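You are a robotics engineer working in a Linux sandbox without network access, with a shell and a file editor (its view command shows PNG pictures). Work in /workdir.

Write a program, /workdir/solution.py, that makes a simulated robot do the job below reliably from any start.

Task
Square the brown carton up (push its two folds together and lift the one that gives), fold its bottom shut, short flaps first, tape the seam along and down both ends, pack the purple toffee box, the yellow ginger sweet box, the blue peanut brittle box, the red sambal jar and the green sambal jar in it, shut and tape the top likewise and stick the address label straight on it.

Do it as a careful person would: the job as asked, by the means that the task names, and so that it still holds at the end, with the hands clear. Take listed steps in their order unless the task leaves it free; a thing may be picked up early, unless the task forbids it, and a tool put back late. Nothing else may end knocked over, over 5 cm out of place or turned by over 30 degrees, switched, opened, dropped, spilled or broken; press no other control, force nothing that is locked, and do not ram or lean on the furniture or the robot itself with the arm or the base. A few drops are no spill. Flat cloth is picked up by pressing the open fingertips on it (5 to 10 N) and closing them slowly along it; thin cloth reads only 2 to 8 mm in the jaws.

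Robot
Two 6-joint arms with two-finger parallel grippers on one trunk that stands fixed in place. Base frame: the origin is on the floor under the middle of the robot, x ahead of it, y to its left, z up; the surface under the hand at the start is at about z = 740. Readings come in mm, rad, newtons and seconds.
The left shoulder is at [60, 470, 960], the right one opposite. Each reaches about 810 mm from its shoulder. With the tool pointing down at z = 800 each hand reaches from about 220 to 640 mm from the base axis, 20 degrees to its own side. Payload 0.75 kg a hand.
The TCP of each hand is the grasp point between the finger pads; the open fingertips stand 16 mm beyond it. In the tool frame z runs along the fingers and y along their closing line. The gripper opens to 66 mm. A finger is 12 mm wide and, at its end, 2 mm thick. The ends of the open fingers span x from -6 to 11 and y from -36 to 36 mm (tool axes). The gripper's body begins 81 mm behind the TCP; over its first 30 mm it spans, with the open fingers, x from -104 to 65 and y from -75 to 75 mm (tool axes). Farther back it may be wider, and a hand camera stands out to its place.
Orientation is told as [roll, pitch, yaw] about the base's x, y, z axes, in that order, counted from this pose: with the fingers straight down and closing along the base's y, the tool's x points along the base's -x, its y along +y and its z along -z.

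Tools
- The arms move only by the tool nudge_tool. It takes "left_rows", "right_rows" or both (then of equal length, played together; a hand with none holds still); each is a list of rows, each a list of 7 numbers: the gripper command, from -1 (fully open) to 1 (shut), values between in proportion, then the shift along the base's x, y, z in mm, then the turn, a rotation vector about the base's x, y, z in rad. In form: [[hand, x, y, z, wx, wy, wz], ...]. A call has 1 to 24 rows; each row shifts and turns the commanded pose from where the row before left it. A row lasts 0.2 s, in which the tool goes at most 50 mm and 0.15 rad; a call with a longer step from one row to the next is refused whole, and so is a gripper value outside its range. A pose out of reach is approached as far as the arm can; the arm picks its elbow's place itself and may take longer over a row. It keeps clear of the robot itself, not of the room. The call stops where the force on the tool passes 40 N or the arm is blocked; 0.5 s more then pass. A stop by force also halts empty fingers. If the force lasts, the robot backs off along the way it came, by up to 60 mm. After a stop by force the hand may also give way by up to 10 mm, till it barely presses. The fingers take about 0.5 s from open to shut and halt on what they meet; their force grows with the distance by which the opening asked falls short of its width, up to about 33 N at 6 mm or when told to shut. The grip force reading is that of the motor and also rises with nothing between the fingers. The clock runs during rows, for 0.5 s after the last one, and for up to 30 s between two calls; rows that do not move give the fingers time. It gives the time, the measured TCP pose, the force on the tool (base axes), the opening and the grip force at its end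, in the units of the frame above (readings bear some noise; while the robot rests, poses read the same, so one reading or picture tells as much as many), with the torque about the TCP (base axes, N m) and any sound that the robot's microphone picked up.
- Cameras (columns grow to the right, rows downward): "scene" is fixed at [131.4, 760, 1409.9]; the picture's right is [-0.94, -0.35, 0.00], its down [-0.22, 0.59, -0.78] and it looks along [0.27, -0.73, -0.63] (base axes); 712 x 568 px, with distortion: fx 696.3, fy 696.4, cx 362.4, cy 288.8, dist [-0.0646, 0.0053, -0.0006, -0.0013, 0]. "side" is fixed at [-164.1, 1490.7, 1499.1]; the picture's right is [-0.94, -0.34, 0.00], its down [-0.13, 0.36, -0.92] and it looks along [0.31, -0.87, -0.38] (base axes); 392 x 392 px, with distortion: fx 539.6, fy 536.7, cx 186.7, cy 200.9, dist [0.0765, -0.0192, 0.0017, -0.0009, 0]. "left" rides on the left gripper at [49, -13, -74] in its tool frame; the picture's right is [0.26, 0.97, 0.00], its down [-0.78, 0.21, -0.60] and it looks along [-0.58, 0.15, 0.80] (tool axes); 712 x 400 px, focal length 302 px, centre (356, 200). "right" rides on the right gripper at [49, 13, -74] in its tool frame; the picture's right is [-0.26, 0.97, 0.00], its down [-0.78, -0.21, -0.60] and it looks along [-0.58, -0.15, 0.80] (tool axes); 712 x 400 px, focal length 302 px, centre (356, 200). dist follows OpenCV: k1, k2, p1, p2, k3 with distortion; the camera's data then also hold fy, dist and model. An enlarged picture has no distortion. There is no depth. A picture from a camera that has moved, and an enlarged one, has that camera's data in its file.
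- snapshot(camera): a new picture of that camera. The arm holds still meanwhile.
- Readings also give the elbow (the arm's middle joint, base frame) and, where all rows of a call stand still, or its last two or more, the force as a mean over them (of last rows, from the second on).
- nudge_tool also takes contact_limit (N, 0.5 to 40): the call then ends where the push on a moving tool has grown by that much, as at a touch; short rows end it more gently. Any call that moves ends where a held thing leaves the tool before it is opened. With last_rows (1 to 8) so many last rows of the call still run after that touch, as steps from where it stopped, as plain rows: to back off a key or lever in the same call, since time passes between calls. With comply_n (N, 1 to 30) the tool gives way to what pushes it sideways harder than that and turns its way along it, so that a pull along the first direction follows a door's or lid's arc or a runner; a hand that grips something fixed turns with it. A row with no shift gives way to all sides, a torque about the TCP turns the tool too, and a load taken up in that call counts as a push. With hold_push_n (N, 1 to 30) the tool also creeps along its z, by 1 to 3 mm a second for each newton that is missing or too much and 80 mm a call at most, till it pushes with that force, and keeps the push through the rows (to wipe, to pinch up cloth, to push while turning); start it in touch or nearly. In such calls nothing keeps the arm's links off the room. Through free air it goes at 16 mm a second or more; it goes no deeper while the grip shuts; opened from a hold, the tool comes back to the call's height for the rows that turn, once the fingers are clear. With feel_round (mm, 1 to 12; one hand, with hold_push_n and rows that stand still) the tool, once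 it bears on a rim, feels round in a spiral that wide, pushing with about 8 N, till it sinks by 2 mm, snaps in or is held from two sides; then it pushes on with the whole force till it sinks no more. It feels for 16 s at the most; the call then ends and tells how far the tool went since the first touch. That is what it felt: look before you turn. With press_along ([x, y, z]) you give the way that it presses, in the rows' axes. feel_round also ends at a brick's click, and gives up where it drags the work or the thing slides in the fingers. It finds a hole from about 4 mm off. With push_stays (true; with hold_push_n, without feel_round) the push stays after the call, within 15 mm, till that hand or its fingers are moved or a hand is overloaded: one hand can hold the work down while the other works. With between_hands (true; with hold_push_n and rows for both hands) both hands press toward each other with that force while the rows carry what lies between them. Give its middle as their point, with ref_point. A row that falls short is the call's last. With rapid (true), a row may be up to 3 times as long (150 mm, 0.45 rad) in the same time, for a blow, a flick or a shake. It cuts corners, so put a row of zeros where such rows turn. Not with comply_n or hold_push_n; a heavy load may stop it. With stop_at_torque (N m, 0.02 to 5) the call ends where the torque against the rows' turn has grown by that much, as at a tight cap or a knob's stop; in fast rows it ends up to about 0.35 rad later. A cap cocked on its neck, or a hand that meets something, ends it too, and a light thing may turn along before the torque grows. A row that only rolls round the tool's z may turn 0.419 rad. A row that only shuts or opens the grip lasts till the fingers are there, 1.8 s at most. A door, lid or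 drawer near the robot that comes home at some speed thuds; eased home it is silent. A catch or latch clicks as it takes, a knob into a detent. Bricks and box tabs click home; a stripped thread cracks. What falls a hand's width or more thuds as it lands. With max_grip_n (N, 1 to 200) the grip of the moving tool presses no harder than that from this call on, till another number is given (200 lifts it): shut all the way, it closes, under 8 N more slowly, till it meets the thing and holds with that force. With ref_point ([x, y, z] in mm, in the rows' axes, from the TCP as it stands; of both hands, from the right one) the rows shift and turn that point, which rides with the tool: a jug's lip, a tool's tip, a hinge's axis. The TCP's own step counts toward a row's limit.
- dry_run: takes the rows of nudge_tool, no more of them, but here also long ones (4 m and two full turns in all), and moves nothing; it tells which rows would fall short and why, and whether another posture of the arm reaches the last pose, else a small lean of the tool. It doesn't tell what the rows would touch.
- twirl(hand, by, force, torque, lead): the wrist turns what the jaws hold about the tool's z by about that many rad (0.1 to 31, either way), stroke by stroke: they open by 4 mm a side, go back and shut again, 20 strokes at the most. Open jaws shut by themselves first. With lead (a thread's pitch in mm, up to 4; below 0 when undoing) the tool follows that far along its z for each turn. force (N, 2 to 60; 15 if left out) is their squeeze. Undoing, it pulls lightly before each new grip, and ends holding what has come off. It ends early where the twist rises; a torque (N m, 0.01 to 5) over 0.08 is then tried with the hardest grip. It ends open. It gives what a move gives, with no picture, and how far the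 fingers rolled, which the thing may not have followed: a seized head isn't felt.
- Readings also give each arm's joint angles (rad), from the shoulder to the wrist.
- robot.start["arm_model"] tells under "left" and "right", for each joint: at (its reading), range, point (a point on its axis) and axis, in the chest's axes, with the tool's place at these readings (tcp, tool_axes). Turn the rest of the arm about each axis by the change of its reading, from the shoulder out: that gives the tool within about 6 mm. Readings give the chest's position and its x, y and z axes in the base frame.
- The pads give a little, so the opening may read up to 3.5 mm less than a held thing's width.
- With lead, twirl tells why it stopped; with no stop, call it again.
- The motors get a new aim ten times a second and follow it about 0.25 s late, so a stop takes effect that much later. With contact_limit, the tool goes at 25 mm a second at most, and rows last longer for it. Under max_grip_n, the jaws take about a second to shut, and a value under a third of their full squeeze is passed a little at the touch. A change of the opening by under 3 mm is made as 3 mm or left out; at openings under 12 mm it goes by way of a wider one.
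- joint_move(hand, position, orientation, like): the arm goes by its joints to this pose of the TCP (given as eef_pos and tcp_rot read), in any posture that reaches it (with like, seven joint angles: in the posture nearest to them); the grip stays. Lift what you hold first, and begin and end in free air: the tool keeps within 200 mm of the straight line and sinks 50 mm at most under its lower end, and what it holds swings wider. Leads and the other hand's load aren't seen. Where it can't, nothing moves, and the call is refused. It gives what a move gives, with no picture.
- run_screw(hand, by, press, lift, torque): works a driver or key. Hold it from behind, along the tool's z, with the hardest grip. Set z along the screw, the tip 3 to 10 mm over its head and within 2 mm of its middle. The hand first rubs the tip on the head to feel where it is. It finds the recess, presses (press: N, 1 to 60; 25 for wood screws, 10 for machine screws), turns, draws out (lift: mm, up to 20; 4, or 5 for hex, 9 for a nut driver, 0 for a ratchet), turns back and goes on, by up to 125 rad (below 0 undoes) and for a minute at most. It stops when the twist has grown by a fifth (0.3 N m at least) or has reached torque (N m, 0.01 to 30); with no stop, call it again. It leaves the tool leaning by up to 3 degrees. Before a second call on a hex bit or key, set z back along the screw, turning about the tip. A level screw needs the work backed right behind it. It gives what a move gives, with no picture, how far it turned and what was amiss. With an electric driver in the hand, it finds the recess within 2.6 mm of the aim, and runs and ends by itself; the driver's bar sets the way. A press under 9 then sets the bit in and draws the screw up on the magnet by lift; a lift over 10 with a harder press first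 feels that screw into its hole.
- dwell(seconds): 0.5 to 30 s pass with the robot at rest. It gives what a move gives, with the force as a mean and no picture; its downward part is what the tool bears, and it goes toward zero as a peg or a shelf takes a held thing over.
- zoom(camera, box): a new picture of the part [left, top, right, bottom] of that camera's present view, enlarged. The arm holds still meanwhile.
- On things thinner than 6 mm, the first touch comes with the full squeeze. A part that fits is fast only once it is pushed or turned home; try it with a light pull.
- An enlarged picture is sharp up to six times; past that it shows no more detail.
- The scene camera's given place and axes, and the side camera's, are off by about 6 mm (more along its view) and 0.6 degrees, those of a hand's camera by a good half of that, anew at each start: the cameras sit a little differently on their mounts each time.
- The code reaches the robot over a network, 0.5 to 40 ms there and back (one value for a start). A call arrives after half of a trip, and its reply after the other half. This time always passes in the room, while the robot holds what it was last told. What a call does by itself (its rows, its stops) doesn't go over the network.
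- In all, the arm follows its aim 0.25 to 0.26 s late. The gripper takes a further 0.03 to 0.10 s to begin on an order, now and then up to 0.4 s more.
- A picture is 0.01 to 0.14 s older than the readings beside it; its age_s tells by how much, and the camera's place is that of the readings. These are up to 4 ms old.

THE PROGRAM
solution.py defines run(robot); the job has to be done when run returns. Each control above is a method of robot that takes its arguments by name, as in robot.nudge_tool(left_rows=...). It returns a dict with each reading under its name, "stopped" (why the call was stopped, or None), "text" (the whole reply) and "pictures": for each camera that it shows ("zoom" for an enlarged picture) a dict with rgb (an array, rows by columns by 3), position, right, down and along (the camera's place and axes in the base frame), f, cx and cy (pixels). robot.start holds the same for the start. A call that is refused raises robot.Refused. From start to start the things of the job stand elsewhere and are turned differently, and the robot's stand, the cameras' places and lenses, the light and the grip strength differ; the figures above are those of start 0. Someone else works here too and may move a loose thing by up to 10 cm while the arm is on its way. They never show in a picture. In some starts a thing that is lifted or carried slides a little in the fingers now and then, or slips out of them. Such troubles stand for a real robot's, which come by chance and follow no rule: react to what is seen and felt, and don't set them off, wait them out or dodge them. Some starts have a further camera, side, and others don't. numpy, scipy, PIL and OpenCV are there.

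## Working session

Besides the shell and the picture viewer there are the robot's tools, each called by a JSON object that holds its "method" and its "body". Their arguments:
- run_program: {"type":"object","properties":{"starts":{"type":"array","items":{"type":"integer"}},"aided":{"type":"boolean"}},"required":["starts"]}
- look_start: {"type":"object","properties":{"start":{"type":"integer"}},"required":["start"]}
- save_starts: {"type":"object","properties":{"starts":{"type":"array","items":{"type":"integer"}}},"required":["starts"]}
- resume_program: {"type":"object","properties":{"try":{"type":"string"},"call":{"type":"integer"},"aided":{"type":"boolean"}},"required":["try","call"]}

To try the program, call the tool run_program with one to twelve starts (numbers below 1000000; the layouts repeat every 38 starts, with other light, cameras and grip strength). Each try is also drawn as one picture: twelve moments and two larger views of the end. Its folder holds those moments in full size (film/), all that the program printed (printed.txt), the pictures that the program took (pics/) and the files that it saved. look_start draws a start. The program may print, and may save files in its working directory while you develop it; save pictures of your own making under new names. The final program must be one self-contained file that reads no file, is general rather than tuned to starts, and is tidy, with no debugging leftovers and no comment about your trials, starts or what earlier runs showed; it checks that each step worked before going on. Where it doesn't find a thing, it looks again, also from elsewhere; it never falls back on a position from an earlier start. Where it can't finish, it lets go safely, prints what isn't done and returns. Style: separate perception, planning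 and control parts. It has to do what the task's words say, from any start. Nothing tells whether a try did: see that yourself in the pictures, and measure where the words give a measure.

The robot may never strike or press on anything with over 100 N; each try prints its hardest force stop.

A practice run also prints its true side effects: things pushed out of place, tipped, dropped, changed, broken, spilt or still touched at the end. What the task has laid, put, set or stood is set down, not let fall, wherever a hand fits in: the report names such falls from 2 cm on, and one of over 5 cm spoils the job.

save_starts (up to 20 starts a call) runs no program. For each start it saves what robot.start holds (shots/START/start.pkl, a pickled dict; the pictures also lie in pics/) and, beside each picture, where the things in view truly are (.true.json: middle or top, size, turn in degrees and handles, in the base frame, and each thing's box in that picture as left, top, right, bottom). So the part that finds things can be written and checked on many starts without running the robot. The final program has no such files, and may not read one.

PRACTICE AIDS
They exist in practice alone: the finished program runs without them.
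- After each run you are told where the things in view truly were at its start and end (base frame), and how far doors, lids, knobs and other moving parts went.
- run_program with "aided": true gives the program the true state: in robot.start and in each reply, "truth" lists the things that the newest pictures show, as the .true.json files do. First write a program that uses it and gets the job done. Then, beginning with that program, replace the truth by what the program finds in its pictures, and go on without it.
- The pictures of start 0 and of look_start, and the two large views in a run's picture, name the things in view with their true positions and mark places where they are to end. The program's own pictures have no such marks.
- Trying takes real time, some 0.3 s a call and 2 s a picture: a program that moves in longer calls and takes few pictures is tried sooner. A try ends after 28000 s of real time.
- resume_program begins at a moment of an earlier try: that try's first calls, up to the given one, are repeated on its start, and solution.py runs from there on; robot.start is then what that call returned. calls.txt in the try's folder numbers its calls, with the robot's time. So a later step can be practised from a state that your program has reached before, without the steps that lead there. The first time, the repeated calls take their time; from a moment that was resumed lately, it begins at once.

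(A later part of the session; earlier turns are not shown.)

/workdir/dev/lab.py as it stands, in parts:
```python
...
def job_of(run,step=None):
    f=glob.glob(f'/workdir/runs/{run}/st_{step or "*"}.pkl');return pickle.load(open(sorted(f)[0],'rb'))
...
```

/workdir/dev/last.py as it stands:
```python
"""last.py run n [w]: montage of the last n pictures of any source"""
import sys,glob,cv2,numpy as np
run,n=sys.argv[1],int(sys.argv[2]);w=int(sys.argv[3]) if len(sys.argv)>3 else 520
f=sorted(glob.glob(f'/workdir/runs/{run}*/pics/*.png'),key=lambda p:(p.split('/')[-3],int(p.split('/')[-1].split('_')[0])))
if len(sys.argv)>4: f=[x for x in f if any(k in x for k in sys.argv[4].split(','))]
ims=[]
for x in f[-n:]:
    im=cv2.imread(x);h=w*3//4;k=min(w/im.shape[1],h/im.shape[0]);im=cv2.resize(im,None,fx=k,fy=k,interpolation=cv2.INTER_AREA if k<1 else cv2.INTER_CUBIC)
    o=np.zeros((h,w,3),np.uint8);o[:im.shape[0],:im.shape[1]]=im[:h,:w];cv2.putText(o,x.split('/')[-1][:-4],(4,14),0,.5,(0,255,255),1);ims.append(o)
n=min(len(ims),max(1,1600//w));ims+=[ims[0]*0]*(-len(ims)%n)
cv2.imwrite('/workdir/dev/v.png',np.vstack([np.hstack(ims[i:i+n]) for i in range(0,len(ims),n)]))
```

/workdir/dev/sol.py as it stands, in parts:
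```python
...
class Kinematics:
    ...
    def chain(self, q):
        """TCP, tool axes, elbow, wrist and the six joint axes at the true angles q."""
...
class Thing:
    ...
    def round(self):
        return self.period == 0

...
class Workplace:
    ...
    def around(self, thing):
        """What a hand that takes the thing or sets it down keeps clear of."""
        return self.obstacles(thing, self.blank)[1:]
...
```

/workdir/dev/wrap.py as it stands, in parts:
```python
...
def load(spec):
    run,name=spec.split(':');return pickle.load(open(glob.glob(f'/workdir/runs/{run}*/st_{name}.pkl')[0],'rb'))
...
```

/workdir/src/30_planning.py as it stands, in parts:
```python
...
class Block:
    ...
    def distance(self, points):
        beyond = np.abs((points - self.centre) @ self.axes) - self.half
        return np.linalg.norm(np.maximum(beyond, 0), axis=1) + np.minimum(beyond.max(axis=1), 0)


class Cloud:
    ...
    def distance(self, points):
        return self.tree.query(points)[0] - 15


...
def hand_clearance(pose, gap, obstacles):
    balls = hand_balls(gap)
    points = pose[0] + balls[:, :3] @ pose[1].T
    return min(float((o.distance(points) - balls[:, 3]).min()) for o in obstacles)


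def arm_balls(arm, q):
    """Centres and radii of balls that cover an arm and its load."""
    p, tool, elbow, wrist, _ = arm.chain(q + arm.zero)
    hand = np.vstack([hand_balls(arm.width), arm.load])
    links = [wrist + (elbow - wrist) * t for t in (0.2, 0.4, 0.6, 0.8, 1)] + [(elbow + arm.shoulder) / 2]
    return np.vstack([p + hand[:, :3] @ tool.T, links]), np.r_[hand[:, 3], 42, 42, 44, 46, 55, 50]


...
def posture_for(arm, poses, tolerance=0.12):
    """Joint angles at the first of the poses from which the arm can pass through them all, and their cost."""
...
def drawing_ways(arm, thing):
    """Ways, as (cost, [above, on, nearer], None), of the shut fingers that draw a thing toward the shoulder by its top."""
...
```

{"method": "run_program", "body": {"starts": [41,47,74,45,49,73], "aided": true}}

```text
start 41: the program ran to its end; ended at 949 s after 725 calls; force stops 0; side effects: none; picture: runs/109_start41/film.png
truly, at the start (base frame, mm): brown carton middle [414.0, -7.0, 742.0], turned -85.0 degrees; purple toffee box middle [335.0, 192.0, 756.0], turned -92.0 degrees; brown carton inside top [370.0, -11.0, 828.0], turned -85.0 degrees; yellow ginger sweet box middle [447.0, 317.0, 755.0], turned -151.0 degrees; blue peanut brittle box middle [524.0, 213.0, 757.0], turned 12.0 degrees; red sambal jar middle [260.0, 163.0, 770.0], turned -19.0 degrees; green sambal jar middle [258.0, 315.0, 770.0], turned 127.0 degrees; address label middle [623.0, -304.0, 815.0], turned -113.0 degrees; brown carton front bottom flap middle [321.0, -16.0, 742.0], turned to 0.0 degrees (shut 90.0, open 0.0); brown carton left bottom flap middle [321.0, 20.0, 749.0], turned to 0.0 degrees (shut 90.0, open 0.0); brown carton left wall middle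 [411.0, 28.0, 749.0], turned to 2.0 degrees (shut 90.0, open 0.0); brown carton back bottom flap middle [337.0, -185.0, 752.0], turned to 0.0 degrees (shut 90.0, open 0.0); brown carton back wall middle [430.0, -176.0, 752.0], turned to 178.0 degrees (shut 90.0, open 0.0); brown carton left top flap middle [500.0, 37.0, 749.0], turned to 0.0 degrees (shut 90.0, open 0.0); brown carton front top flap middle [507.0, 2.0, 742.0], turned to 0.0 degrees (shut 90.0, open 0.0); brown carton right bottom flap middle [344.0, -219.0, 745.0], turned to -0.0 degrees (shut 90.0, open 0.0)
truly, at the end (base frame, mm): brown carton middle [352.0, -157.0, 792.0], turned 145.0 degrees; purple toffee box middle [416.0, -51.0, 763.0], turned 147.0 degrees; brown carton inside top [402.0, -86.0, 748.0], turned 145.0 degrees; yellow ginger sweet box middle [414.0, -38.0, 794.0], turned 147.0 degrees; blue peanut brittle box middle [367.0, -121.0, 765.0], turned 143.0 degrees; red sambal jar middle [353.0, 10.0, 777.0], turned -6.0 degrees; address label middle [374.0, -122.0, 846.0], turned 55.0 degrees; red tape gun middle [452.0, -520.0, 769.0], turned 4.0 degrees; brown carton front top flap middle [377.0, -121.0, 843.0], turned to 90.0 degrees (shut 90.0, open 0.0); brown carton left top flap middle [463.0, -131.0, 839.0], turned to 89.7 degrees (shut 90.0, open 0.0); brown carton left wall middle [499.0, -155.0, 792.0], turned to 88.2 degrees (shut 90.0, open 0.0); label feeder middle [647.0, -314.0, 777.0], turned -113.0 degrees; brown carton back top flap middle [423.0, -47.0, 843.0], turned to 89.8 degrees (shut 90.0, open 0.0); brown carton front bottom flap middle [377.0, -121.0, 742.0], turned to 90.0 degrees (shut 90.0, open 0.0); brown carton right top flap middle [336.0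, -38.0, 839.0], turned to 89.7 degrees (shut 90.0, open 0.0)
truly, parts that move: brown carton front bottom flap turns from 90 (shut) to 0 (open) degrees: 0 at the start, -1.8 to 90.3 on the way, 90 at the end; brown carton left bottom flap turns from 90 (shut) to 0 (open) degrees: 0 at the start, 0 to 149.9 on the way, 89.7 at the end; brown carton left wall turns from 90 (shut) to 0 (open) degrees: 2 at the start, 2 to 135 on the way, 88.2 at the end; brown carton back bottom flap turns from 90 (shut) to 0 (open) degrees: 0 at the start, -2.8 to 90.3 on the way, 90 at the end; brown carton back wall turns from 90 (shut) to 0 (open) degrees: 178 at the start, 45 to 178 on the way, 91.8 at the end; brown carton left top flap turns from 90 (shut) to 0 (open) degrees: 0 at the start, 0 to 148 on the way, 89.7 at the end; brown carton front top flap turns from 90 (shut) to 0 (open) degrees: 0 at the start, -0.3 to 90.3 on the way, 90 at the end; brown carton right bottom flap turns from 90 (shut) to 0 (open) degrees: -0 at the start, -0 to 142.1 on the way, 89.7 at the end

start 47: the program ran to its end; ended at 337 s after 253 calls; force stops 0; side effects: paket back bottom is still touched; paket front bottom is still touched; picture: runs/109_start47/film.png
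truly, at the start (base frame, mm): purple toffee box middle [532.0, 26.0, 756.0], turned 106.0 degrees; brown carton inside top [228.0, -98.0, 828.0], turned -71.0 degrees; yellow ginger sweet box middle [412.0, 319.0, 755.0], turned 168.0 degrees; blue peanut brittle box middle [379.0, 209.0, 757.0], turned -57.0 degrees; red sambal jar middle [245.0, 184.0, 770.0], turned -107.0 degrees; green sambal jar middle [218.0, 349.0, 770.0], turned -147.0 degrees; address label middle [611.0, -388.0, 815.0], turned -126.0 degrees; brown carton back top flap middle [414.0, -213.0, 752.0], turned to 0.0 degrees (shut 90.0, open 0.0); brown carton back wall middle [325.0, -244.0, 752.0], turned to 178.0 degrees (shut 90.0, open 0.0); brown carton right top flap middle [422.0, -248.0, 745.0], turned to -0.0 degrees (shut 90.0, open 0.0); brown carton front top flap middle [358.0, -53.0, 742.0], turned to 0.0 degrees (shut 90.0, open 0.0); brown carton back bottom flap middle [236.0, -275.0, 752.0], turned to 0.0 degrees (shut 90.0, open 0.0); brown carton left top flap middle [343.0, -21.0, 749.0], turned to 0.0 degrees (shut 90.0, open 0.0); brown carton right bottom flap middle [251.0, -307.0, 745.0], turned to -0.0 degrees (shut 90.0, open 0.0); brown carton left wall middle [258.0, -50.0, 749.0], turned to 2.0 degrees (shut 90.0, open 0.0); red tape gun middle [355.0, -433.0, 769.0], turned 23.0 degrees
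truly, at the end (base frame, mm): brown carton middle [340.0, -150.0, 876.0], turned -40.0 degrees; purple toffee box middle [531.0, 474.0, 756.0], turned 0.0 degrees; brown carton inside top [395.0, -83.0, 921.0], turned -40.0 degrees; yellow ginger sweet box middle [411.0, 399.0, 755.0], turned -179.0 degrees; blue peanut brittle box middle [513.0, 340.0, 757.0], turned -90.0 degrees; red sambal jar middle [304.0, 400.0, 770.0], turned 6.0 degrees; green sambal jar middle [218.0, 349.0, 770.0], turned -147.0 degrees; address label middle [611.0, -388.0, 815.0], turned -126.0 degrees; brown carton left bottom flap middle [336.0, -36.0, 923.0], turned to 90.0 degrees (shut 90.0, open 0.0); brown carton back bottom flap middle [428.0, -53.0, 927.0], turned to 90.3 degrees (shut 90.0, open 0.0); brown carton left wall middle [304.0, -7.0, 876.0], turned to 87.7 degrees (shut 90.0, open 0.0); brown carton front bottom flap middle [367.0, -116.0, 927.0], turned to 90.3 degrees (shut 90.0, open 0.0); red tape gun middle [355.0, -433.0, 769.0], turned 23.0 degrees; brown carton back wall middle [455.0, -20.0, 876.0], turned to 92.3 degrees (shut 90.0, open 0.0); brown carton right bottom flap middle [459.0, -134.0, 923.0], turned to 90.0 degrees (shut 90.0, open 0.0); brown carton left top flap middle [304.0, -7.0, 786.0], turned to 0.0 degrees (shut 90.0, open 0.0)
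truly, parts that move: brown carton back top flap turns from 90 (shut) to 0 (open) degrees: 0 at the start, -2.7 to 0 on the way, -2.7 at the end; brown carton back wall turns from 90 (shut) to 0 (open) degrees: 178 at the start, 45 to 178 on the way, 92.3 at the end; brown carton right top flap turns from 90 (shut) to 0 (open) degrees: -0 at the start, -0 to 0.1 on the way, 0.1 at the end; brown carton front top flap turns from 90 (shut) to 0 (open) degrees: 0 at the start, 0 to 0.3 on the way, 0.3 at the end; brown carton back bottom flap turns from 90 (shut) to 0 (open) degrees: 0 at the start, -2.1 to 90.3 on the way, 90.3 at the end; brown carton left top flap turns from 90 (shut) to 0 (open) degrees: 0 at the start, 0 to 0 on the way, 0 at the end; brown carton right bottom flap turns from 90 (shut) to 0 (open) degrees: -0 at the start, -0 to 145.7 on the way, 90 at the end; brown carton left wall turns from 90 (shut) to 0 (open) degrees: 2 at the start, 2 to 135 on the way, 87.7 at the end

start 74: the program ran to its end; ended at 524 s after 428 calls; force stops 1, the hardest at 46 N; side effects: paket back is still touched; picture: runs/109_start74/film.png
truly, at the start (base frame, mm): brown carton middle [413.0, -6.0, 742.0], turned -103.0 degrees; purple toffee box middle [412.0, 224.0, 756.0], turned 92.0 degrees; brown carton inside top [369.0, 4.0, 828.0], turned -103.0 degrees; yellow ginger sweet box middle [521.0, 357.0, 755.0], turned -32.0 degrees; blue peanut brittle box middle [604.0, 27.0, 757.0], turned -124.0 degrees; red sambal jar middle [366.0, 361.0, 770.0], turned -142.0 degrees; green sambal jar middle [269.0, 328.0, 770.0], turned 25.0 degrees; address label middle [618.0, -253.0, 815.0], turned -85.0 degrees; red tape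 gun middle [439.0, -422.0, 769.0], turned 4.0 degrees; brown carton left bottom flap middle [333.0, 48.0, 749.0], turned to 0.0 degrees (shut 90.0, open 0.0); brown carton left wall middle [420.0, 28.0, 749.0], turned to 2.0 degrees (shut 90.0, open 0.0); brown carton left top flap middle [508.0, 8.0, 749.0], turned to 0.0 degrees (shut 90.0, open 0.0); brown carton front bottom flap middle [321.0, 15.0, 742.0], turned to 0.0 degrees (shut 90.0, open 0.0)
truly, at the end (base frame, mm): brown carton middle [393.0, -20.0, 863.0], turned 90.0 degrees; purple toffee box middle [380.0, 517.0, 756.0], turned 0.0 degrees; brown carton inside top [437.0, 67.0, 867.0], turned 90.0 degrees; yellow ginger sweet box middle [521.0, 357.0, 755.0], turned -32.0 degrees; blue peanut brittle box middle [533.0, 486.0, 757.0], turned 179.0 degrees; red sambal jar middle [367.0, 399.0, 770.0], turned -141.0 degrees; green sambal jar middle [269.0, 328.0, 770.0], turned 25.0 degrees; address label middle [618.0, -253.0, 815.0], turned -85.0 degrees; brown carton back wall middle [392.0, 153.0, 864.0], turned to 92.3 degrees (shut 90.0, open 0.0); brown carton front top flap middle [299.0, -20.0, 863.0], turned to 0.6 degrees (shut 90.0, open 0.0); brown carton back top flap middle [298.0, 152.0, 864.0], turned to 0.9 degrees (shut 90.0, open 0.0); brown carton back bottom flap middle [443.0, 111.0, 862.0], turned to 90.2 degrees (shut 90.0, open 0.0); brown carton front bottom flap middle [443.0, 23.0, 865.0], turned to 90.2 degrees (shut 90.0, open 0.0); brown carton right bottom flap middle [439.0, 71.0, 785.0], turned to 90.0 degrees (shut 90.0, open 0.0); brown carton right wall middle [392.0, 71.0, 742.0], turned to 87.7 degrees (shut 90.0, open 0.0); brown carton right top flap middle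 [302.0, 71.0, 742.0], turned to 0.1 degrees (shut 90.0, open 0.0)
truly, parts that move: brown carton left bottom flap turns from 90 (shut) to 0 (open) degrees: 0 at the start, 0 to 151.1 on the way, 91.6 at the end; brown carton left wall turns from 90 (shut) to 0 (open) degrees: 2 at the start, 2 to 135 on the way, 87.7 at the end; brown carton left top flap turns from 90 (shut) to 0 (open) degrees: 0 at the start, 0 to 0.3 on the way, 0.2 at the end; brown carton front bottom flap turns from 90 (shut) to 0 (open) degrees: 0 at the start, 0 to 90.3 on the way, 90.2 at the end; brown carton front top flap turns from 90 (shut) to 0 (open) degrees: 0 at the start, 0 to 0.7 on the way, 0.6 at the end; brown carton back wall turns from 90 (shut) to 0 (open) degrees: 178 at the start, 45 to 178 on the way, 92.3 at the end; brown carton right top flap turns from 90 (shut) to 0 (open) degrees: -0 at the start, -0 to 0.1 on the way, 0.1 at the end; brown carton right wall turns from 90 (shut) to 0 (open) degrees: 2 at the start, 2 to 135 on the way, 87.7 at the end

start 45: the program ran to its end; ended at 794 s after 569 calls; force stops 0; side effects: none; picture: runs/109_start45/film.png
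truly, at the start (base frame, mm): brown carton middle [372.0, -102.0, 742.0], turned -96.0 degrees; purple toffee box middle [584.0, 219.0, 756.0], turned -150.0 degrees; brown carton inside top [327.0, -98.0, 828.0], turned -96.0 degrees; yellow ginger sweet box middle [484.0, 56.0, 755.0], turned 103.0 degrees; blue peanut brittle box middle [361.0, 319.0, 757.0], turned 117.0 degrees; red sambal jar middle [389.0, 163.0, 770.0], turned 9.0 degrees; green sambal jar middle [299.0, 138.0, 770.0], turned 164.0 degrees; address label middle [726.0, -375.0, 815.0], turned -120.0 degrees; brown carton back wall middle [354.0, -271.0, 752.0], turned to 178.0 degrees (shut 90.0, open 0.0); brown carton back top flap middle [447.0, -281.0, 752.0], turned to 0.0 degrees (shut 90.0, open 0.0); brown carton right wall middle [350.0, -307.0, 745.0], turned to 2.0 degrees (shut 90.0, open 0.0); brown carton front top flap middle [465.0, -112.0, 742.0], turned to 0.0 degrees (shut 90.0, open 0.0); brown carton right top flap middle [440.0, -316.0, 745.0], turned to -0.0 degrees (shut 90.0, open 0.0); brown carton left wall middle [375.0, -68.0, 749.0], turned to 2.0 degrees (shut 90.0, open 0.0); brown carton left top flap middle [465.0, -77.0, 749.0], turned to 0.0 degrees (shut 90.0, open 0.0); brown carton back bottom flap middle [261.0, -262.0, 752.0], turned to 0.0 degrees (shut 90.0, open 0.0)
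truly, at the end (base frame, mm): brown carton middle [324.0, -145.0, 792.0], turned 143.0 degrees; purple toffee box middle [398.0, -42.0, 763.0], turned -36.0 degrees; brown carton inside top [376.0, -76.0, 748.0], turned 143.0 degrees; yellow ginger sweet box middle [392.0, -25.0, 794.0], turned 144.0 degrees; blue peanut brittle box middle [347.0, -106.0, 765.0], turned 143.0 degrees; red sambal jar middle [340.0, 23.0, 777.0], turned -171.0 degrees; green sambal jar middle [279.0, -52.0, 777.0], turned -98.0 degrees; address label middle [726.0, -375.0, 815.0], turned -120.0 degrees; brown carton front top flap middle [324.0, -145.0, 886.0], turned to 0.2 degrees (shut 90.0, open 0.0); brown carton left top flap middle [470.0, -147.0, 882.0], turned to 1.3 degrees (shut 90.0, open 0.0); red tape gun middle [472.0, -555.0, 769.0], turned -18.0 degrees; brown carton left wall middle [471.0, -147.0, 792.0], turned to 88.0 degrees (shut 90.0, open 0.0); brown carton back top flap middle [424.0, -4.0, 886.0], turned to 1.2 degrees (shut 90.0, open 0.0); brown carton right top flap middle [277.0, 0.0, 882.0], turned to -0.3 degrees (shut 90.0, open 0.0)
truly, parts that move: brown carton back wall turns from 90 (shut) to 0 (open) degrees: 178 at the start, 45 to 178 on the way, 92 at the end; brown carton back top flap turns from 90 (shut) to 0 (open) degrees: 0 at the start, 0 to 4.2 on the way, 1.2 at the end; brown carton right wall turns from 90 (shut) to 0 (open) degrees: 2 at the start, 2 to 135 on the way, 88 at the end; brown carton front top flap turns from 90 (shut) to 0 (open) degrees: 0 at the start, -0.5 to 0.6 on the way, 0.2 at the end; brown carton right top flap turns from 90 (shut) to 0 (open) degrees: -0 at the start, -0.3 to -0 on the way, -0.3 at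 the end; brown carton left wall turns from 90 (shut) to 0 (open) degrees: 2 at the start, 2 to 135 on the way, 88 at the end; brown carton left top flap turns from 90 (shut) to 0 (open) degrees: 0 at the start, 0 to 1.3 on the way, 1.3 at the end; brown carton back bottom flap turns from 90 (shut) to 0 (open) degrees: 0 at the start, -2.4 to 90.3 on the way, 90.1 at the end

start 49: the program ran to its end; ended at 696 s after 510 calls; force stops 0; side effects: none; picture: runs/109_start49/film.png
truly, at the start (base frame, mm): brown carton middle [439.0, -112.0, 742.0], turned -110.0 degrees; purple toffee box middle [433.0, 137.0, 756.0], turned -166.0 degrees; brown carton inside top [397.0, -97.0, 828.0], turned -110.0 degrees; yellow ginger sweet box middle [469.0, 228.0, 755.0], turned 12.0 degrees; blue peanut brittle box middle [418.0, 384.0, 757.0], turned -144.0 degrees; red sambal jar middle [593.0, 96.0, 770.0], turned 87.0 degrees; green sambal jar middle [339.0, 273.0, 770.0], turned -178.0 degrees; address label middle [660.0, -364.0, 815.0], turned -123.0 degrees; brown carton front bottom flap middle [351.0, -80.0, 742.0], turned to 0.0 degrees (shut 90.0, open 0.0); brown carton left bottom flap middle [367.0, -48.0, 749.0], turned to 0.0 degrees (shut 90.0, open 0.0); brown carton back bottom flap middle [292.0, -239.0, 752.0], turned to 0.0 degrees (shut 90.0, open 0.0); brown carton left wall middle [451.0, -80.0, 749.0], turned to 2.0 degrees (shut 90.0, open 0.0); brown carton right bottom flap middle [283.0, -273.0, 745.0], turned to -0.0 degrees (shut 90.0, open 0.0); brown carton back wall middle [379.0, -272.0, 752.0], turned to 178.0 degrees (shut 90.0, open 0.0); brown carton right wall middle [367.0, -305.0, 745.0], turned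 to 2.0 degrees (shut 90.0, open 0.0); brown carton left top flap middle [535.0, -111.0, 749.0], turned to 0.0 degrees (shut 90.0, open 0.0)
truly, at the end (base frame, mm): brown carton middle [359.0, -13.0, 792.0], turned 180.0 degrees; purple toffee box middle [357.0, 117.0, 763.0], turned -178.0 degrees; brown carton inside top [359.0, 74.0, 748.0], turned 180.0 degrees; yellow ginger sweet box middle [528.0, 346.0, 755.0], turned 91.0 degrees; blue peanut brittle box middle [425.0, 404.0, 757.0], turned -179.0 degrees; red sambal jar middle [268.0, 129.0, 777.0], turned 33.0 degrees; green sambal jar middle [269.0, 42.0, 777.0], turned -86.0 degrees; address label middle [660.0, -364.0, 815.0], turned -123.0 degrees; red tape gun middle [488.0, -542.0, 769.0], turned 1.0 degrees; brown carton back top flap middle [355.0, 161.0, 886.0], turned to 0.2 degrees (shut 90.0, open 0.0); brown carton left top flap middle [478.0, 73.0, 882.0], turned to 1.3 degrees (shut 90.0, open 0.0); brown carton back wall middle [355.0, 161.0, 792.0], turned to 91.8 degrees (shut 90.0, open 0.0); brown carton left wall middle [479.0, 73.0, 792.0], turned to 88.2 degrees (shut 90.0, open 0.0); brown carton front top flap middle [359.0, -12.0, 886.0], turned to 1.3 degrees (shut 90.0, open 0.0)
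truly, parts that move: brown carton front bottom flap turns from 90 (shut) to 0 (open) degrees: 0 at the start, -0.3 to 90.3 on the way, 90.2 at the end; brown carton left bottom flap turns from 90 (shut) to 0 (open) degrees: 0 at the start, 0 to 150.4 on the way, 90 at the end; brown carton back bottom flap turns from 90 (shut) to 0 (open) degrees: 0 at the start, -2.8 to 90.4 on the way, 90.2 at the end; brown carton left wall turns from 90 (shut) to 0 (open) degrees: 2 at the start, 2 to 135 on the way, 88.2 at the end; brown carton right bottom flap turns from 90 (shut) to 0 (open) degrees: -0 at the start, -0 to 145.8 on the way, 90 at the end; brown carton back wall turns from 90 (shut) to 0 (open) degrees: 178 at the start, 45 to 178 on the way, 91.8 at the end; brown carton right wall turns from 90 (shut) to 0 (open) degrees: 2 at the start, 2 to 135 on the way, 88.2 at the end; brown carton left top flap turns from 90 (shut) to 0 (open) degrees: 0 at the start, 0 to 1.3 on the way, 1.3 at the end

start 73: the program ran to its end; ended at 96 s after 67 calls; force stops 0; side effects: none; picture: runs/109_start73/film.png
truly, at the start (base frame, mm): brown carton middle [376.0, 137.0, 742.0], turned -72.0 degrees; purple toffee box middle [494.0, 465.0, 756.0], turned 24.0 degrees; brown carton inside top [333.0, 123.0, 828.0], turned -72.0 degrees; yellow ginger sweet box middle [463.0, 353.0, 755.0], turned -132.0 degrees; blue peanut brittle box middle [612.0, 131.0, 757.0], turned 93.0 degrees; red sambal jar middle [340.0, 405.0, 770.0], turned -91.0 degrees; green sambal jar middle [613.0, 355.0, 770.0], turned 176.0 degrees; address label middle [673.0, -199.0, 815.0], turned -107.0 degrees; brown carton back bottom flap middle [339.0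, -54.0, 752.0], turned to 0.0 degrees (shut 90.0, open 0.0); brown carton back wall middle [428.0, -24.0, 752.0], turned to 178.0 degrees (shut 90.0, open 0.0); brown carton right bottom flap middle [354.0, -86.0, 745.0], turned to -0.0 degrees (shut 90.0, open 0.0); brown carton back top flap middle [518.0, 5.0, 752.0], turned to 0.0 degrees (shut 90.0, open 0.0); brown carton front bottom flap middle [287.0, 108.0, 742.0], turned to 0.0 degrees (shut 90.0, open 0.0); brown carton left bottom flap middle [279.0, 143.0, 749.0], turned to 0.0 degrees (shut 90.0, open 0.0); red tape gun middle [431.0, -238.0, 769.0], turned 23.0 degrees; brown carton left wall middle [365.0, 170.0, 749.0], turned to 2.0 degrees (shut 90.0, open 0.0)
truly, at the end (base frame, mm): brown carton middle [376.0, 137.0, 742.0], turned -72.0 degrees; purple toffee box middle [494.0, 465.0, 756.0], turned 24.0 degrees; brown carton inside top [333.0, 123.0, 828.0], turned -72.0 degrees; yellow ginger sweet box middle [463.0, 353.0, 755.0], turned -132.0 degrees; blue peanut brittle box middle [612.0, 131.0, 757.0], turned 93.0 degrees; red sambal jar middle [340.0, 405.0, 770.0], turned -91.0 degrees; green sambal jar middle [613.0, 355.0, 770.0], turned 176.0 degrees; address label middle [673.0, -199.0, 815.0], turned -107.0 degrees; brown carton front top flap middle [465.0, 166.0, 742.0], turned to 0.0 degrees (shut 90.0, open 0.0); brown carton back top flap middle [518.0, 5.0, 752.0], turned to 0.0 degrees (shut 90.0, open 0.0); carton leaflet middle [776.0, 143.0, 873.0], turned -87.0 degrees; brown carton left top flap middle [450.0, 198.0, 749.0], turned to 0.0 degrees (shut 90.0, open 0.0); brown carton back wall middle [428.0, -24.0, 752.0], turned to 178.0 degrees (shut 90.0, open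 0.0); brown carton left wall middle [365.0, 170.0, 749.0], turned to 2.0 degrees (shut 90.0, open 0.0); brown carton front bottom flap middle [287.0, 108.0, 742.0], turned to 0.0 degrees (shut 90.0, open 0.0); brown carton left bottom flap middle [279.0, 143.0, 749.0], turned to 0.0 degrees (shut 90.0, open 0.0)
truly, parts that move: brown carton back bottom flap turns from 90 (shut) to 0 (open) degrees: 0 at the start, 0 to 0 on the way, 0 at the end; brown carton back wall turns from 90 (shut) to 0 (open) degrees: 178 at the start, 178 to 178 on the way, 178 at the end; brown carton right bottom flap turns from 90 (shut) to 0 (open) degrees: -0 at the start, -0 to -0 on the way, -0 at the end; brown carton back top flap turns from 90 (shut) to 0 (open) degrees: 0 at the start, 0 to 0 on the way, 0 at the end; brown carton front bottom flap turns from 90 (shut) to 0 (open) degrees: 0 at the start, 0 to 0 on the way, 0 at the end; brown carton left bottom flap turns from 90 (shut) to 0 (open) degrees: 0 at the start, 0 to 0 on the way, 0 at the end; brown carton left wall turns from 90 (shut) to 0 (open) degrees: 2 at the start, 2 to 2 on the way, 2 at the end; brown carton left top flap turns from 90 (shut) to 0 (open) degrees: 0 at the start, 0 to 0 on the way, 0 at the end
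```

```bash
cd /workdir; cat > dev/s.sh <<'E'
#!/bin/bash
# s.sh RUN: one short summary per start
for d in /workdir/runs/$1_start*; do echo "--- $(basename $d): $(grep -E '^== ' $d/log.txt | awk '{printf "%s:%s ",$2,($3=="call"?$4:$3)}') $(grep -E '^== ' $d/log.txt | grep -o 'real [0-9]*' | tail -1)"; grep -E "^(FAIL|  SLIP|  seen|  \[)" $d/log.txt | sed 's/(the readings.*//; s/; the commanded.*//; s/out of reach, approached as far as the arm can//' | cut -c1-${2:-230} | tail -${3:-8}; done
E
bash dev/s.sh 109
```

```text
--- 109_start41: survey:59 clear_room:105 square_up:176 stand_up:190 shut_bottom:247 tape:340 turn_over:380 pack:479 bring_back:495 shut_top:559 tape_top:653 take_label:668 stick_label:725  real 1576
  [-132   65   50   40] R[-136   -4   48]m[ 5  4 17] f [-0.2 -0.1  0.4] true[-141   -4   50] ax[ 4 -2] t50 w22 T[352, -157, 792] 145/90 
  [-138   45   56    0] R[-140   -4   37]m[2 4 8] f [ 0.9  0.  -1.1] true[-143   -3   41] ax[ 4 -1] t56 w22 T[352, -157, 792] 145/90 
  [-136   44   58   35] R[-133   -4   38]m[-2  4  6] f [-1.8  0.7 -1.1] true[-137   -3   38] ax[ 4 -1] t57 w22 T[352, -157, 792] 145/90 
  [-136   37   58   40] R[-131   -2   34]m[-5  2  3] f [-3.4  0.2  0.1] true[-137   -2   33] ax[ 4 -2] t57 w22 T[352, -157, 792] 145/90  rip
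  [-136   13   58   40] R[-132   -3   10]m[-4  3  3] f [-5.   0.5  1.8] true[-138   -1    8] ax[ 4 -2] t57 w22 T[352, -157, 792] 145/90  rip
  [-136    2   58   25] R[-131   -3   -1]m[-5  3  3] f [-1.6  0.  -1. ] true[-139   -3   -3] ax[ 4 -1] t57 w22 T[352, -157, 792] 145/90 
  [634]  heard: snap
  [-240  110   10    0] R[-243   -2  105]m[3 2 5] f [-0.3 -0.7 -0.6] true[-253    0  105] ax[ 1 -4] t8 w22 T[352, -157, 792] 145/90  snap
--- 109_start45: survey:59 clear_room:139 square_up:208 stand_up:223 shut_bottom:281 tape:382 turn_over:423 pack:513 fail:568  real 1088
  [-136   37   58   40] R[-141   -1   38]m[ 6  1 -1] f [-1.3 -0.2 -0.1] true[-135   -4   40] ax[ 3 -1] t58 w22 T[340, -146, 877] -38/90  rip
  [-136   13   58   40] R[-141   -1   14]m[ 5  1 -1] f [-3.9  1.1  0.3] true[-133   -1   16] ax[ 3 -1] t57 w22 T[341, -146, 876] -37/90 
  [-136   13   58   48] R[-140   -1   14]m[ 4  1 -1] f [-3.   0.8 -0.6] true[-133   -1   16] ax[ 3 -1] t57 w22 T[341, -146, 876] -37/90 
  [-136   13   58   55] R[-138   -3   12]m[2 3 1] f [-5.2  1.1  0.1] true[-135   -4   10] ax[ 2 -1] t56 w22 T[342, -146, 876] -37/90  rip
  [-136    2   58   25] R[-138   -1    4]m[ 2  1 -2] f [-3.1  1.1  0.9] true[-134   -1    3] ax[ 3 -2] t55 w22 T[342, -146, 876] -37/90 
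  [364]  heard: snap
  [-240  110   10    0] R[-241   -1  104]m[1 1 6] f [-0.  -0.5 -0.6] true[-232    4  104] ax[ 1 -5] t9 w22 T[342, -145, 877] -37/90  snap
FAIL Trouble('the packed carton could not be put in place') @ bring_back:2233
--- 109_start47: survey:59 clear_room:106 square_up:175 stand_up:188 shut_bottom:244 fail:252  real 505
  [245]  right hand : row 15 (row 15: the arm would meet the robot's body; short by 21.0 mm and 0.087 rad)
  [247]  right hand : row 1 (row 1: the arm would meet the robot's body; short by 22.0 mm and 0.087 rad)
  [249]  right hand : row 1 (row 1: the arm would meet the robot's body; short by 22.0 mm and 0.087 rad)
  [251]  right hand : row 1 (row 1: the arm would meet the robot's body; short by 23.0 mm and 0.087 rad)
FAIL Touch('an arm could not go on: it is at the end of its reach') @ tape:2349 > take_gun:2101 > go:1509 > swing:1440 > play:1427 > play:1427 > play:1427 > play:1421
--- 109_start49: survey:59 clear_room:125 square_up:196 stand_up:211 shut_bottom:268 tape:361 turn_over:402 fail:509  real 846
  [-136   13   58   48] R[-131    1   14]m[-4 -1 -1] f [-2.3  0.9 -1.7] true[-133   -3   10] ax[1 0] t57 w22 T[348, -150, 876] -40/90  rip
  [-136    2   58   25] R[-131    1    4]m[-5 -1 -2] f [-3.3  0.3  1.1] true[-134   -3    0] ax[ 0 -1] t55 w22 T[348, -150, 876] -40/90 
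  [343]  heard: snap
  [-240  110   10    0] R[-244   -1  112]m[ 4  1 -2] f [-0.  -1.2 -0.7] true[-244   -2  108] ax[ 0 -2] t8 w22 T[348, -150, 876] -40/90  snap
  [411] stopped in row 12 (left hand): the held thing left the tool
  SLIP red sambal jar [ 391.5  256.7 1010.2] [549.0, 208.0, 770.0] 116.0 180 True
  seen red sambal jar (array([548.8, 203.4, 740. ]), array([51., 51., 60.]), 0) [549.0, 208.0, 770.0] 116.0 180 True
FAIL Trouble('the purple toffee box was lost') @ pack:2243 > pack_one:2278 > inspect:1738 > find_again:1728
--- 109_start73: survey:59 fail:66  real 152
  seen blue peanut brittle box (array([605.7, 127.6, 740. ]), array([95., 45., 35.]), -88) [612.0, 131.0, 757.0] 93.0 0 True
FAIL Trouble('no way for the hand to get there') @ clear_room:1853 > set_aside:1831 > draw_nearer:1807 > best_way:974
--- 109_start74: survey:59 clear_room:156 square_up:226 stand_up:239 shut_bottom:296 tape:393 fail:427  real 782
  [-136   37   58   40] R[-136    0   43]m[ 0  0 -6] f [-1.3  0.5 -0.4] true[-133    1   37] ax[ 2 -1] t56 w22 T[305, -131, 876] -36/90 
  [-136   13   58   40] R[-135    2   14]m[-1 -2 -1] f [-3.4  1.6 -0.2] true[-132    2    8] ax[ 2 -1] t55 w22 T[305, -131, 876] -36/90  rip
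  [-136    2   58   25] R[-134    0    5]m[-1  0 -3] f [-2.9  1.   1.1] true[-133   -1   -2] ax[ 1 -1] t54 w22 T[305, -131, 876] -36/90 
  [373]  heard: snap
  [-240  110   10    0] R[-241    0  111]m[ 1  0 -1] f [ 0.2 -0.3 -0.3] true[-237    3  113] ax[ 1 -3] t7 w22 T[305, -130, 876] -36/90  snap
  [379]  right hand : row 4 (row 4: the arm can't take that pose from this posture; short by 9.0 mm and 0.035 rad)
  [425] stopped in row 2 (left hand): the force on the tool passed its limit at 46 N 
FAIL Touch('an arm could not go on: stopped in row 2 (left hand): the force on the tool passed its limit at 46 N 
```

```bash
cd /workdir; sed -i 's/|  \\\[)"/|  \\[[0-9]+\\] +(stop|left|right))"/' dev/s.sh; grep -o 'grep -E "^(FAIL[^$]*' dev/s.sh; python3 dev/last.py 109_start41 1 700 zoom; sed -n '/== tape_top/,$p' runs/109_start41/log.txt | cut -c1-190; grep -E "SLIP|seen|outlines|glow" runs/109_start45/log.txt | cut -c1-260
```

```text
grep -E "^(FAIL|  SLIP|  seen|  \[[0-9]+\] +(stop|left|right))" 
== tape_top call 653 sim 869 real 1414 T[352, -157, 792] 145/90 w88,88 B 90 90 90~ 90~ T 90 90 90 90
   label [ 625.9 -312.7  740. ] 66.72 (np.float64(16462.0), np.float64(0.9885305949950953))
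  shut R [ 588 -296  823] [-3  1 -5] [-5 -1  8] w0.0 [ 626 -305  826] -113.0 0 [815.0, 836.0]  [ 647 -314  777] 
  up R [ 567 -287  947] [0 0 1] [ 4  1 -1] w0.0 [ 591 -291  920] -113.0 47 [880.0, 959.0]  [ 647 -314  777] 
== take_label call 668 sim 888 real 1441 T[352, -157, 792] 145/90 w88,88~ B 90 90~ 90 90~ T 90 90~ 90 90
   M[400 -89 794] yaw-35 cor90 up[90 90 90 90] lo[90 90 90 90] sh0.94 | T[352, -157, 792] 145/90 w88,88~ B 90 90~ 90 90~ T 90 90~ 90 90
  near R [ 385 -130  934] [0 1 0] [-5 -2  0] w0.0 [ 357 -111  904] 55.0 48 [864.0, 944.0]  [ 647 -314  777] 
  touch R [ 399 -138  903] [ 0 -1 -1] [-5 -2  0] w0.0 [ 367 -116  879] 55.0 39 [845.0, 914.0]  [ 647 -314  777] 
  flat R [ 410 -148  856] [ 1 -1 -3] [-5 -2  6] w0.0 [ 372 -121  856] 55.0 0 [845.0, 867.0]  [ 647 -314  777] 
  held R [ 411 -148  856] [ 0  0 -2] [-2 -2  5] w0.0 [ 372 -121  856] 55.0 0 [845.0, 867.0]  [ 647 -314  777] 
  open R [ 412 -148  853] [-1  0  0] [-1  0  1] w14.0 [ 374 -122  851] 55.0 0 [845.0, 858.0]  [ 647 -314  777] 
  10 R [ 420 -156  854] [-1  2  2] [-5 -2  0] w14.0 [ 375 -123  849] 55.0 0 [845.0, 853.0]  [ 647 -314  777] 
  25 R [ 429 -164  856] [1 0 1] [-4 -2  1] w14.0 [ 375 -123  847] 55.0 0 [845.0, 848.0]  [ 647 -314  777] 
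  50 R [ 446 -180  855] [-1  0  3] [1 1 0] w14.0 [ 375 -123  846] 55.0 0 [845.0, 848.0]  [ 647 -314  777] 
  46 R [ 412 -150  845] [2 0 4] [ 0  0 10] w0.0 [ 374 -123  846] 55.0 0 [845.0, 846.0]  [ 647 -314  777] 
  28 R [ 398 -141  844] [1 1 4] [-1  0  9] w0.0 [ 374 -123  846] 55.0 0 [845.0, 846.0]  [ 647 -314  777] 
  10 R [ 384 -130  845] [1 1 3] [ 1  1 10] w0.0 [ 374 -123  846] 55.0 0 [845.0, 846.0]  [ 647 -314  777] 
  end R [ 347 -424 1053] [ 1  0 -2] [2 0 2] w65.8 [ 374 -122  846] 55.0 0 [845.0, 846.0]  [ 647 -314  777] 
== stick_label call 725 sim 948 real 1576 T[352, -157, 792] 145/90 w88,88~ B 90~ 90~ 90 90~ T 90 90 90 90
  SLIP blue peanut brittle box [373.1 363.5 898.7] [373.0, 344.0, 757.0] 67.0 0 True
  seen blue peanut brittle box (array([373.1, 346.5, 740. ]), array([95., 45., 35.]), -113) [373.0, 344.0, 757.0] 67.0 0 True
```

View /workdir/dev/v.png

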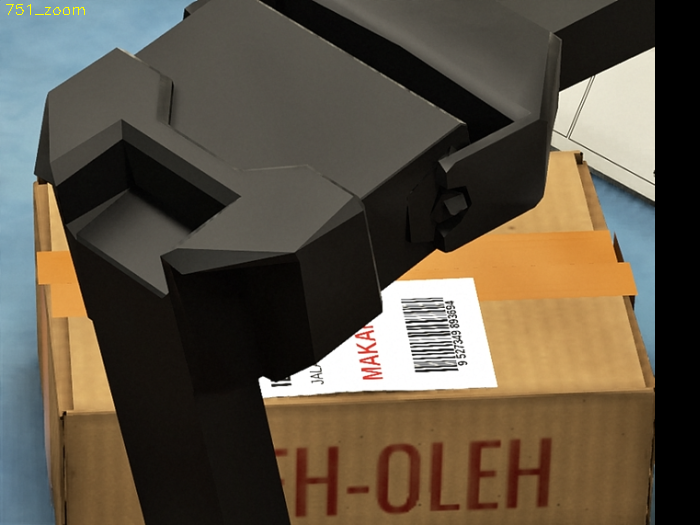

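```bash
cd /workdir; echo 74; sed -n '/== tape /,$p' runs/109_start74/log.txt | cut -c1-150|head -20; echo 45; sed -n '/== pack /,$p' runs/109_start45/log.txt | cut -c1-150 | head -14; echo 49; sed -n '/== turn_over /,$p' runs/109_start49/log.txt | cut -c1-150; cd dev; python3 - <<'E'
from lab import *
R=[r for r in pickle.load(open('/workdir/runs/109_start47/rec.pkl','rb')) if r[0]=='right']
a=Arm('right');a.width=66
for r in R[-3:]:
    P,rad=arm_balls(a,r[2]);d=np.array([o.distance(P)-rad for o in STAND]);i=np.unravel_index(d.argmin(),d.shape);c=a.chain(r[2]);print((r[2]/DEG).round(),c[0].round(),'elbow',c[2].round(),'wrist',c[3].round(),d.min(),i,P[i[1]])
j=job_of('109_start73','fail')[0];t=j.place.piece['blue']
for cost,ps,_ in drawing_ways(j.left,t): print(cost,[[round(hand_clearance(p,0,[o])) for o in j.place.around(t)] for p in ps],posture_for(j.left,ps)[1])
E
```

```text
74
== tape call 393 sim 485 real 782 T[305, -129, 876] -36/90 w88,88 B 92 90 90 90 T 0 0 0~ 1~
  err [-9  0  0] rot [0 0 0] L [ -6  99 -18] [-74  98 -17] R [-38 -86 -16] F [4 9 0] [ -7 -10   0]
  err [-11  -5   2] rot [0 0 0] L [ -5  97 -18] [-73  97 -18] R [-36 -86 -16] F [ 5  9 -1] [ -6 -12   0]
  err [-8 -3  3] rot [-2  0 -1] L [ -5  96 -17] [-73  95 -17] R [-35 -88 -16] F [ 2  9 -1] [ -2 -13   0]
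  err [-8 -3  0] rot [0 0 0] L [ 44  94 -15] [-24  94 -15] R [ 10 -88 -16] F [-2 12  0] [ -2 -15   2]
  err [-14  -4  -6] rot [  2 -15   0] L [ 46  95 -22] [-20  95  -4] R [  9 -87 -16] F [-1 16 -1] [  0 -16  -3]
  err [ -2  -2 -35] rot [  1 -89  -1] L [ 13  94 -55] [12 94 13] R [ 15 -86 -16] F [ 2 15 -1] [  0 -16  -3]
  err [ 12  -3 -33] rot [  2 -86  -2] L [ 13  93 -56] [ 9 93 12] R [ 15 -87 -19] F [-1 18  2] [  2 -17  -1]
  err [ 22  -4 -21] rot [  4 -86  -4] L [  9  93 -54] [ 5 92 14] R [ 15 -86 -19] F [-4 17  1] [  3 -17   0]
  err [29 -2 -7] rot [  4 -85  -4] L [  9  92 -53] [ 5 92 15] R [ 13 -87 -20] F [-3 17 -1] [  0 -17   0]
  err [29  0  9] rot [  2 -85  -2] L [  9  92 -51] [ 4 92 17] R [ 13 -87 -20] F [ 0 16 -1] [ -1 -15   1]
  err [19 -1 37] rot [-2 90 -2] L [-17  93  46] [-17  94 -22] R [-13 -87  17] F [ 2 19 12] [  1 -19   4]
  [425] stopped in row 2 (left hand): the force on the tool passed its limit at 46 N (the readings are from after the stop); the commanded pose is now
FAIL Touch('an arm could not go on: stopped in row 2 (left hand): the force on the tool passed its limit at 46 N (the readings are from after the stop
== fail 427
T[393, -20, 863] 90/88 w88~,88 B 92~ 90 90 90 T 0~ 0 1 1
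45
== pack call 513 sim 701 real 1088 T[330, -20, 792] 179/90 w88,88 B 90~ 90~ 90~ 90 T 1 -0 0 1
  err [ 3 -5 -2] rot [0 0 0] L [-11  96  17] [-79  95  16] R [-46 -83  17] F [-2  9  2] [ -3 -10   1]
  err [-3 -2 -2] rot [0 0 0] L [-4 95 18] [-72  95  18] R [-44 -83  18] F [1 9 1] [-1 -4 -2]
  err [-31  19  -2] rot [0 0 0] L [27 97 19] [-41  97  18] R [-11 -82  20] F [1 8 1] [-3 -3  0]
   M[375 -64 794] yaw-38 cor90 up[0 0 0 0] lo[90 90 90 90] sh0.96 | T[321, -140, 792] 142/90 w88,88~ B 90~ 90~ 90~ 90~ T 1 -0 0 1
  err [-1 -9 -2] rot [0 0 0] L [-19  96  13] [-87  96  14] R [-50 -82  18] F [ 8  4 -2] [-7 -8  1]
  err [-16   4  -2] rot [0 0 0] L [ 4 96 18] [-64  96  18] R [-30 -82  19] F [3 9 0] [-7 -6  0]
  err [-31  18  -2] rot [0 0 0] L [24 96 17] [-44  96  17] R [-12 -82  19] F [ 2 10  1] [-8 -6  2]
   M[373 -64 794] yaw-37 cor90 up[0 0 0 0] lo[90 90 90 90] sh0.96 | T[321, -141, 792] 142/90 w88,88~ B 90~ 90~ 90~ 90~ T 1 -0 0 1
  err [ 1 -9 -2] rot [ 0  0 -1] L [-19  96  16] [-87  96  17] R [-49 -82  18] F [6 8 0] [ -8 -10   3]
  err [-13   1  -2] rot [0 0 1] L [ 2 96 18] [-66  96  19] R [-32 -82  20] F [1 8 1] [-4 -5  0]
  err [-29  14  -2] rot [0 0 1] L [23 97 19] [-45  97  19] R [-14 -83  20] F [1 9 1] [-7 -6  1]
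   M[377 -68 794] yaw-37 cor90 up[0 0 0 0] lo[90 90 90 90] sh0.96 | T[324, -145, 792] 143/90 w88,88~ B 90~ 90~ 90~ 90~ T 1 -0 0 1
FAIL Trouble('the packed carton could not be put in place') @ bring_back:2233
49
== turn_over call 402 sim 527 real 846 T[359, -13, 792] 180/90 w88,88~ B 90~ 90~ 90~ 90 T 1 -0 1 0
  [411] stopped in row 12 (left hand): the held thing left the tool; the commanded pose is now the measured one heard: thud
  SLIP red sambal jar [ 391.5  256.7 1010.2] [549.0, 208.0, 770.0] 116.0 180 True
   outlines [(219, array([525., 341., 740.]), 0, array([244. ,   0.9])), (835, array([550., 199., 740.]), -63, array([910. ,   0.9]))]
   glow [[0, 42], [0, 17]] -63.15
   outlines [(6252, array([549., 203., 740.]), 0, array([6282.6,    1. ])), (4982, array([548., 199., 740.]), -83, array([6067.1,    0.8]))]
  seen red sambal jar (array([548.8, 203.4, 740. ]), array([51., 51., 60.]), 0) [549.0, 208.0, 770.0] 116.0 180 True
  red  low L[-89  34  12]m[2 0 0]F[ 0  0 -1] w49 [-79  38  13] 24.0 158  T[359, -13, 792] 180/90
  red  at L[-95  37 -11]m[0 0 0]F[ 0  1 -2] w49 [-86  41 -10] 24.0 158  T[359, -13, 792] 180/90
   (np.float64(1585.0), np.float64(0.8111566018423746)) [-90.8  38.2 -46.8]
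  gree low L[-92 -33  14]m[ 0  0 -2]F[ 1 -1  0] w48 [-78 -28  16] -86.0 22  T[359, -13, 792] 180/90
  gree at L[-100  -39   -8]m[ 1  1 -3]F[ 1 -2  4] w48 [-87 -34  -6] -86.0 22  T[359, -13, 792] 180/90
   (np.float64(2339.0), np.float64(0.9908917602202924)) [-85.6 -34.7 -46.8]
  purp low L[14 32 -9]m[ 0  1 -1]F[ 0 -1  0] w47 [12 35 -4] -179.0 19  T[359, -13, 792] 180/90
  purp at L[  7  36 -28]m[-6 -3 -4]F[2 1 4] w47 [  5  39 -24] -178.0 19  T[359, -13, 792] 180/90
FAIL Trouble('the purple toffee box was lost') @ pack:2243 > pack_one:2278 > inspect:1738 > find_again:1728
== fail 509
T[359, -13, 792] 180/90 w88,88~ B 90~ 90~ 90~ 90~ T 1 -0~ 1 0
[-20.  -9. 163. 101.  30.  35.] [ 318. -460.  850.] elbow [  72. -475. 1266.] wrist [ 196. -521.  996.] 17.20335933552969 (np.int64(0), np.int64(18)) [ 193.9 -530.2  877.5]
[-20.  -9. 163. 101.  30.  35.] [ 318. -460.  850.] elbow [  72. -475. 1266.] wrist [ 196. -521.  996.] 17.181795731731533 (np.int64(0), np.int64(18)) [ 193.8 -530.2  877.5]
[-20.  -9. 163. 102.  30.  34.] [ 319. -461.  851.] elbow [  71. -474. 1266.] wrist [ 195. -520.  997.] 17.46528712885805 (np.int64(0), np.int64(18)) [ 193.8 -530.1  877.8]
0.35 [[281, 520, 211, 126, 317, 143, 255, 259, 1], [275, 520, 187, 84, 299, 104, 233, 256, -15], [229, 480, 159, 59, 325, 91, 268, 295, -5]] 0.45429439925678533
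0.45 [[270, 503, 195, 102, 318, 129, 257, 260, -2], [269, 503, 176, 66, 303, 92, 239, 259, -19], [222, 463, 148, 41, 331, 85, 276, 296, -5]] 0.7347986378495286
0.55 [[262, 486, 183, 81, 319, 115, 259, 261, -8], [244, 486, 172, 57, 307, 82, 244, 260, -27], [199, 448, 144, 30, 335, 81, 280, 297, -5]] 0.658812738366373
0.62 [[244, 477, 178, 70, 319, 106, 259, 261, -12], [230, 477, 164, 57, 309, 77, 247, 260, -26], [184, 439, 144, 30, 338, 80, 280, 297, -5]] 0.4667276910388374
```

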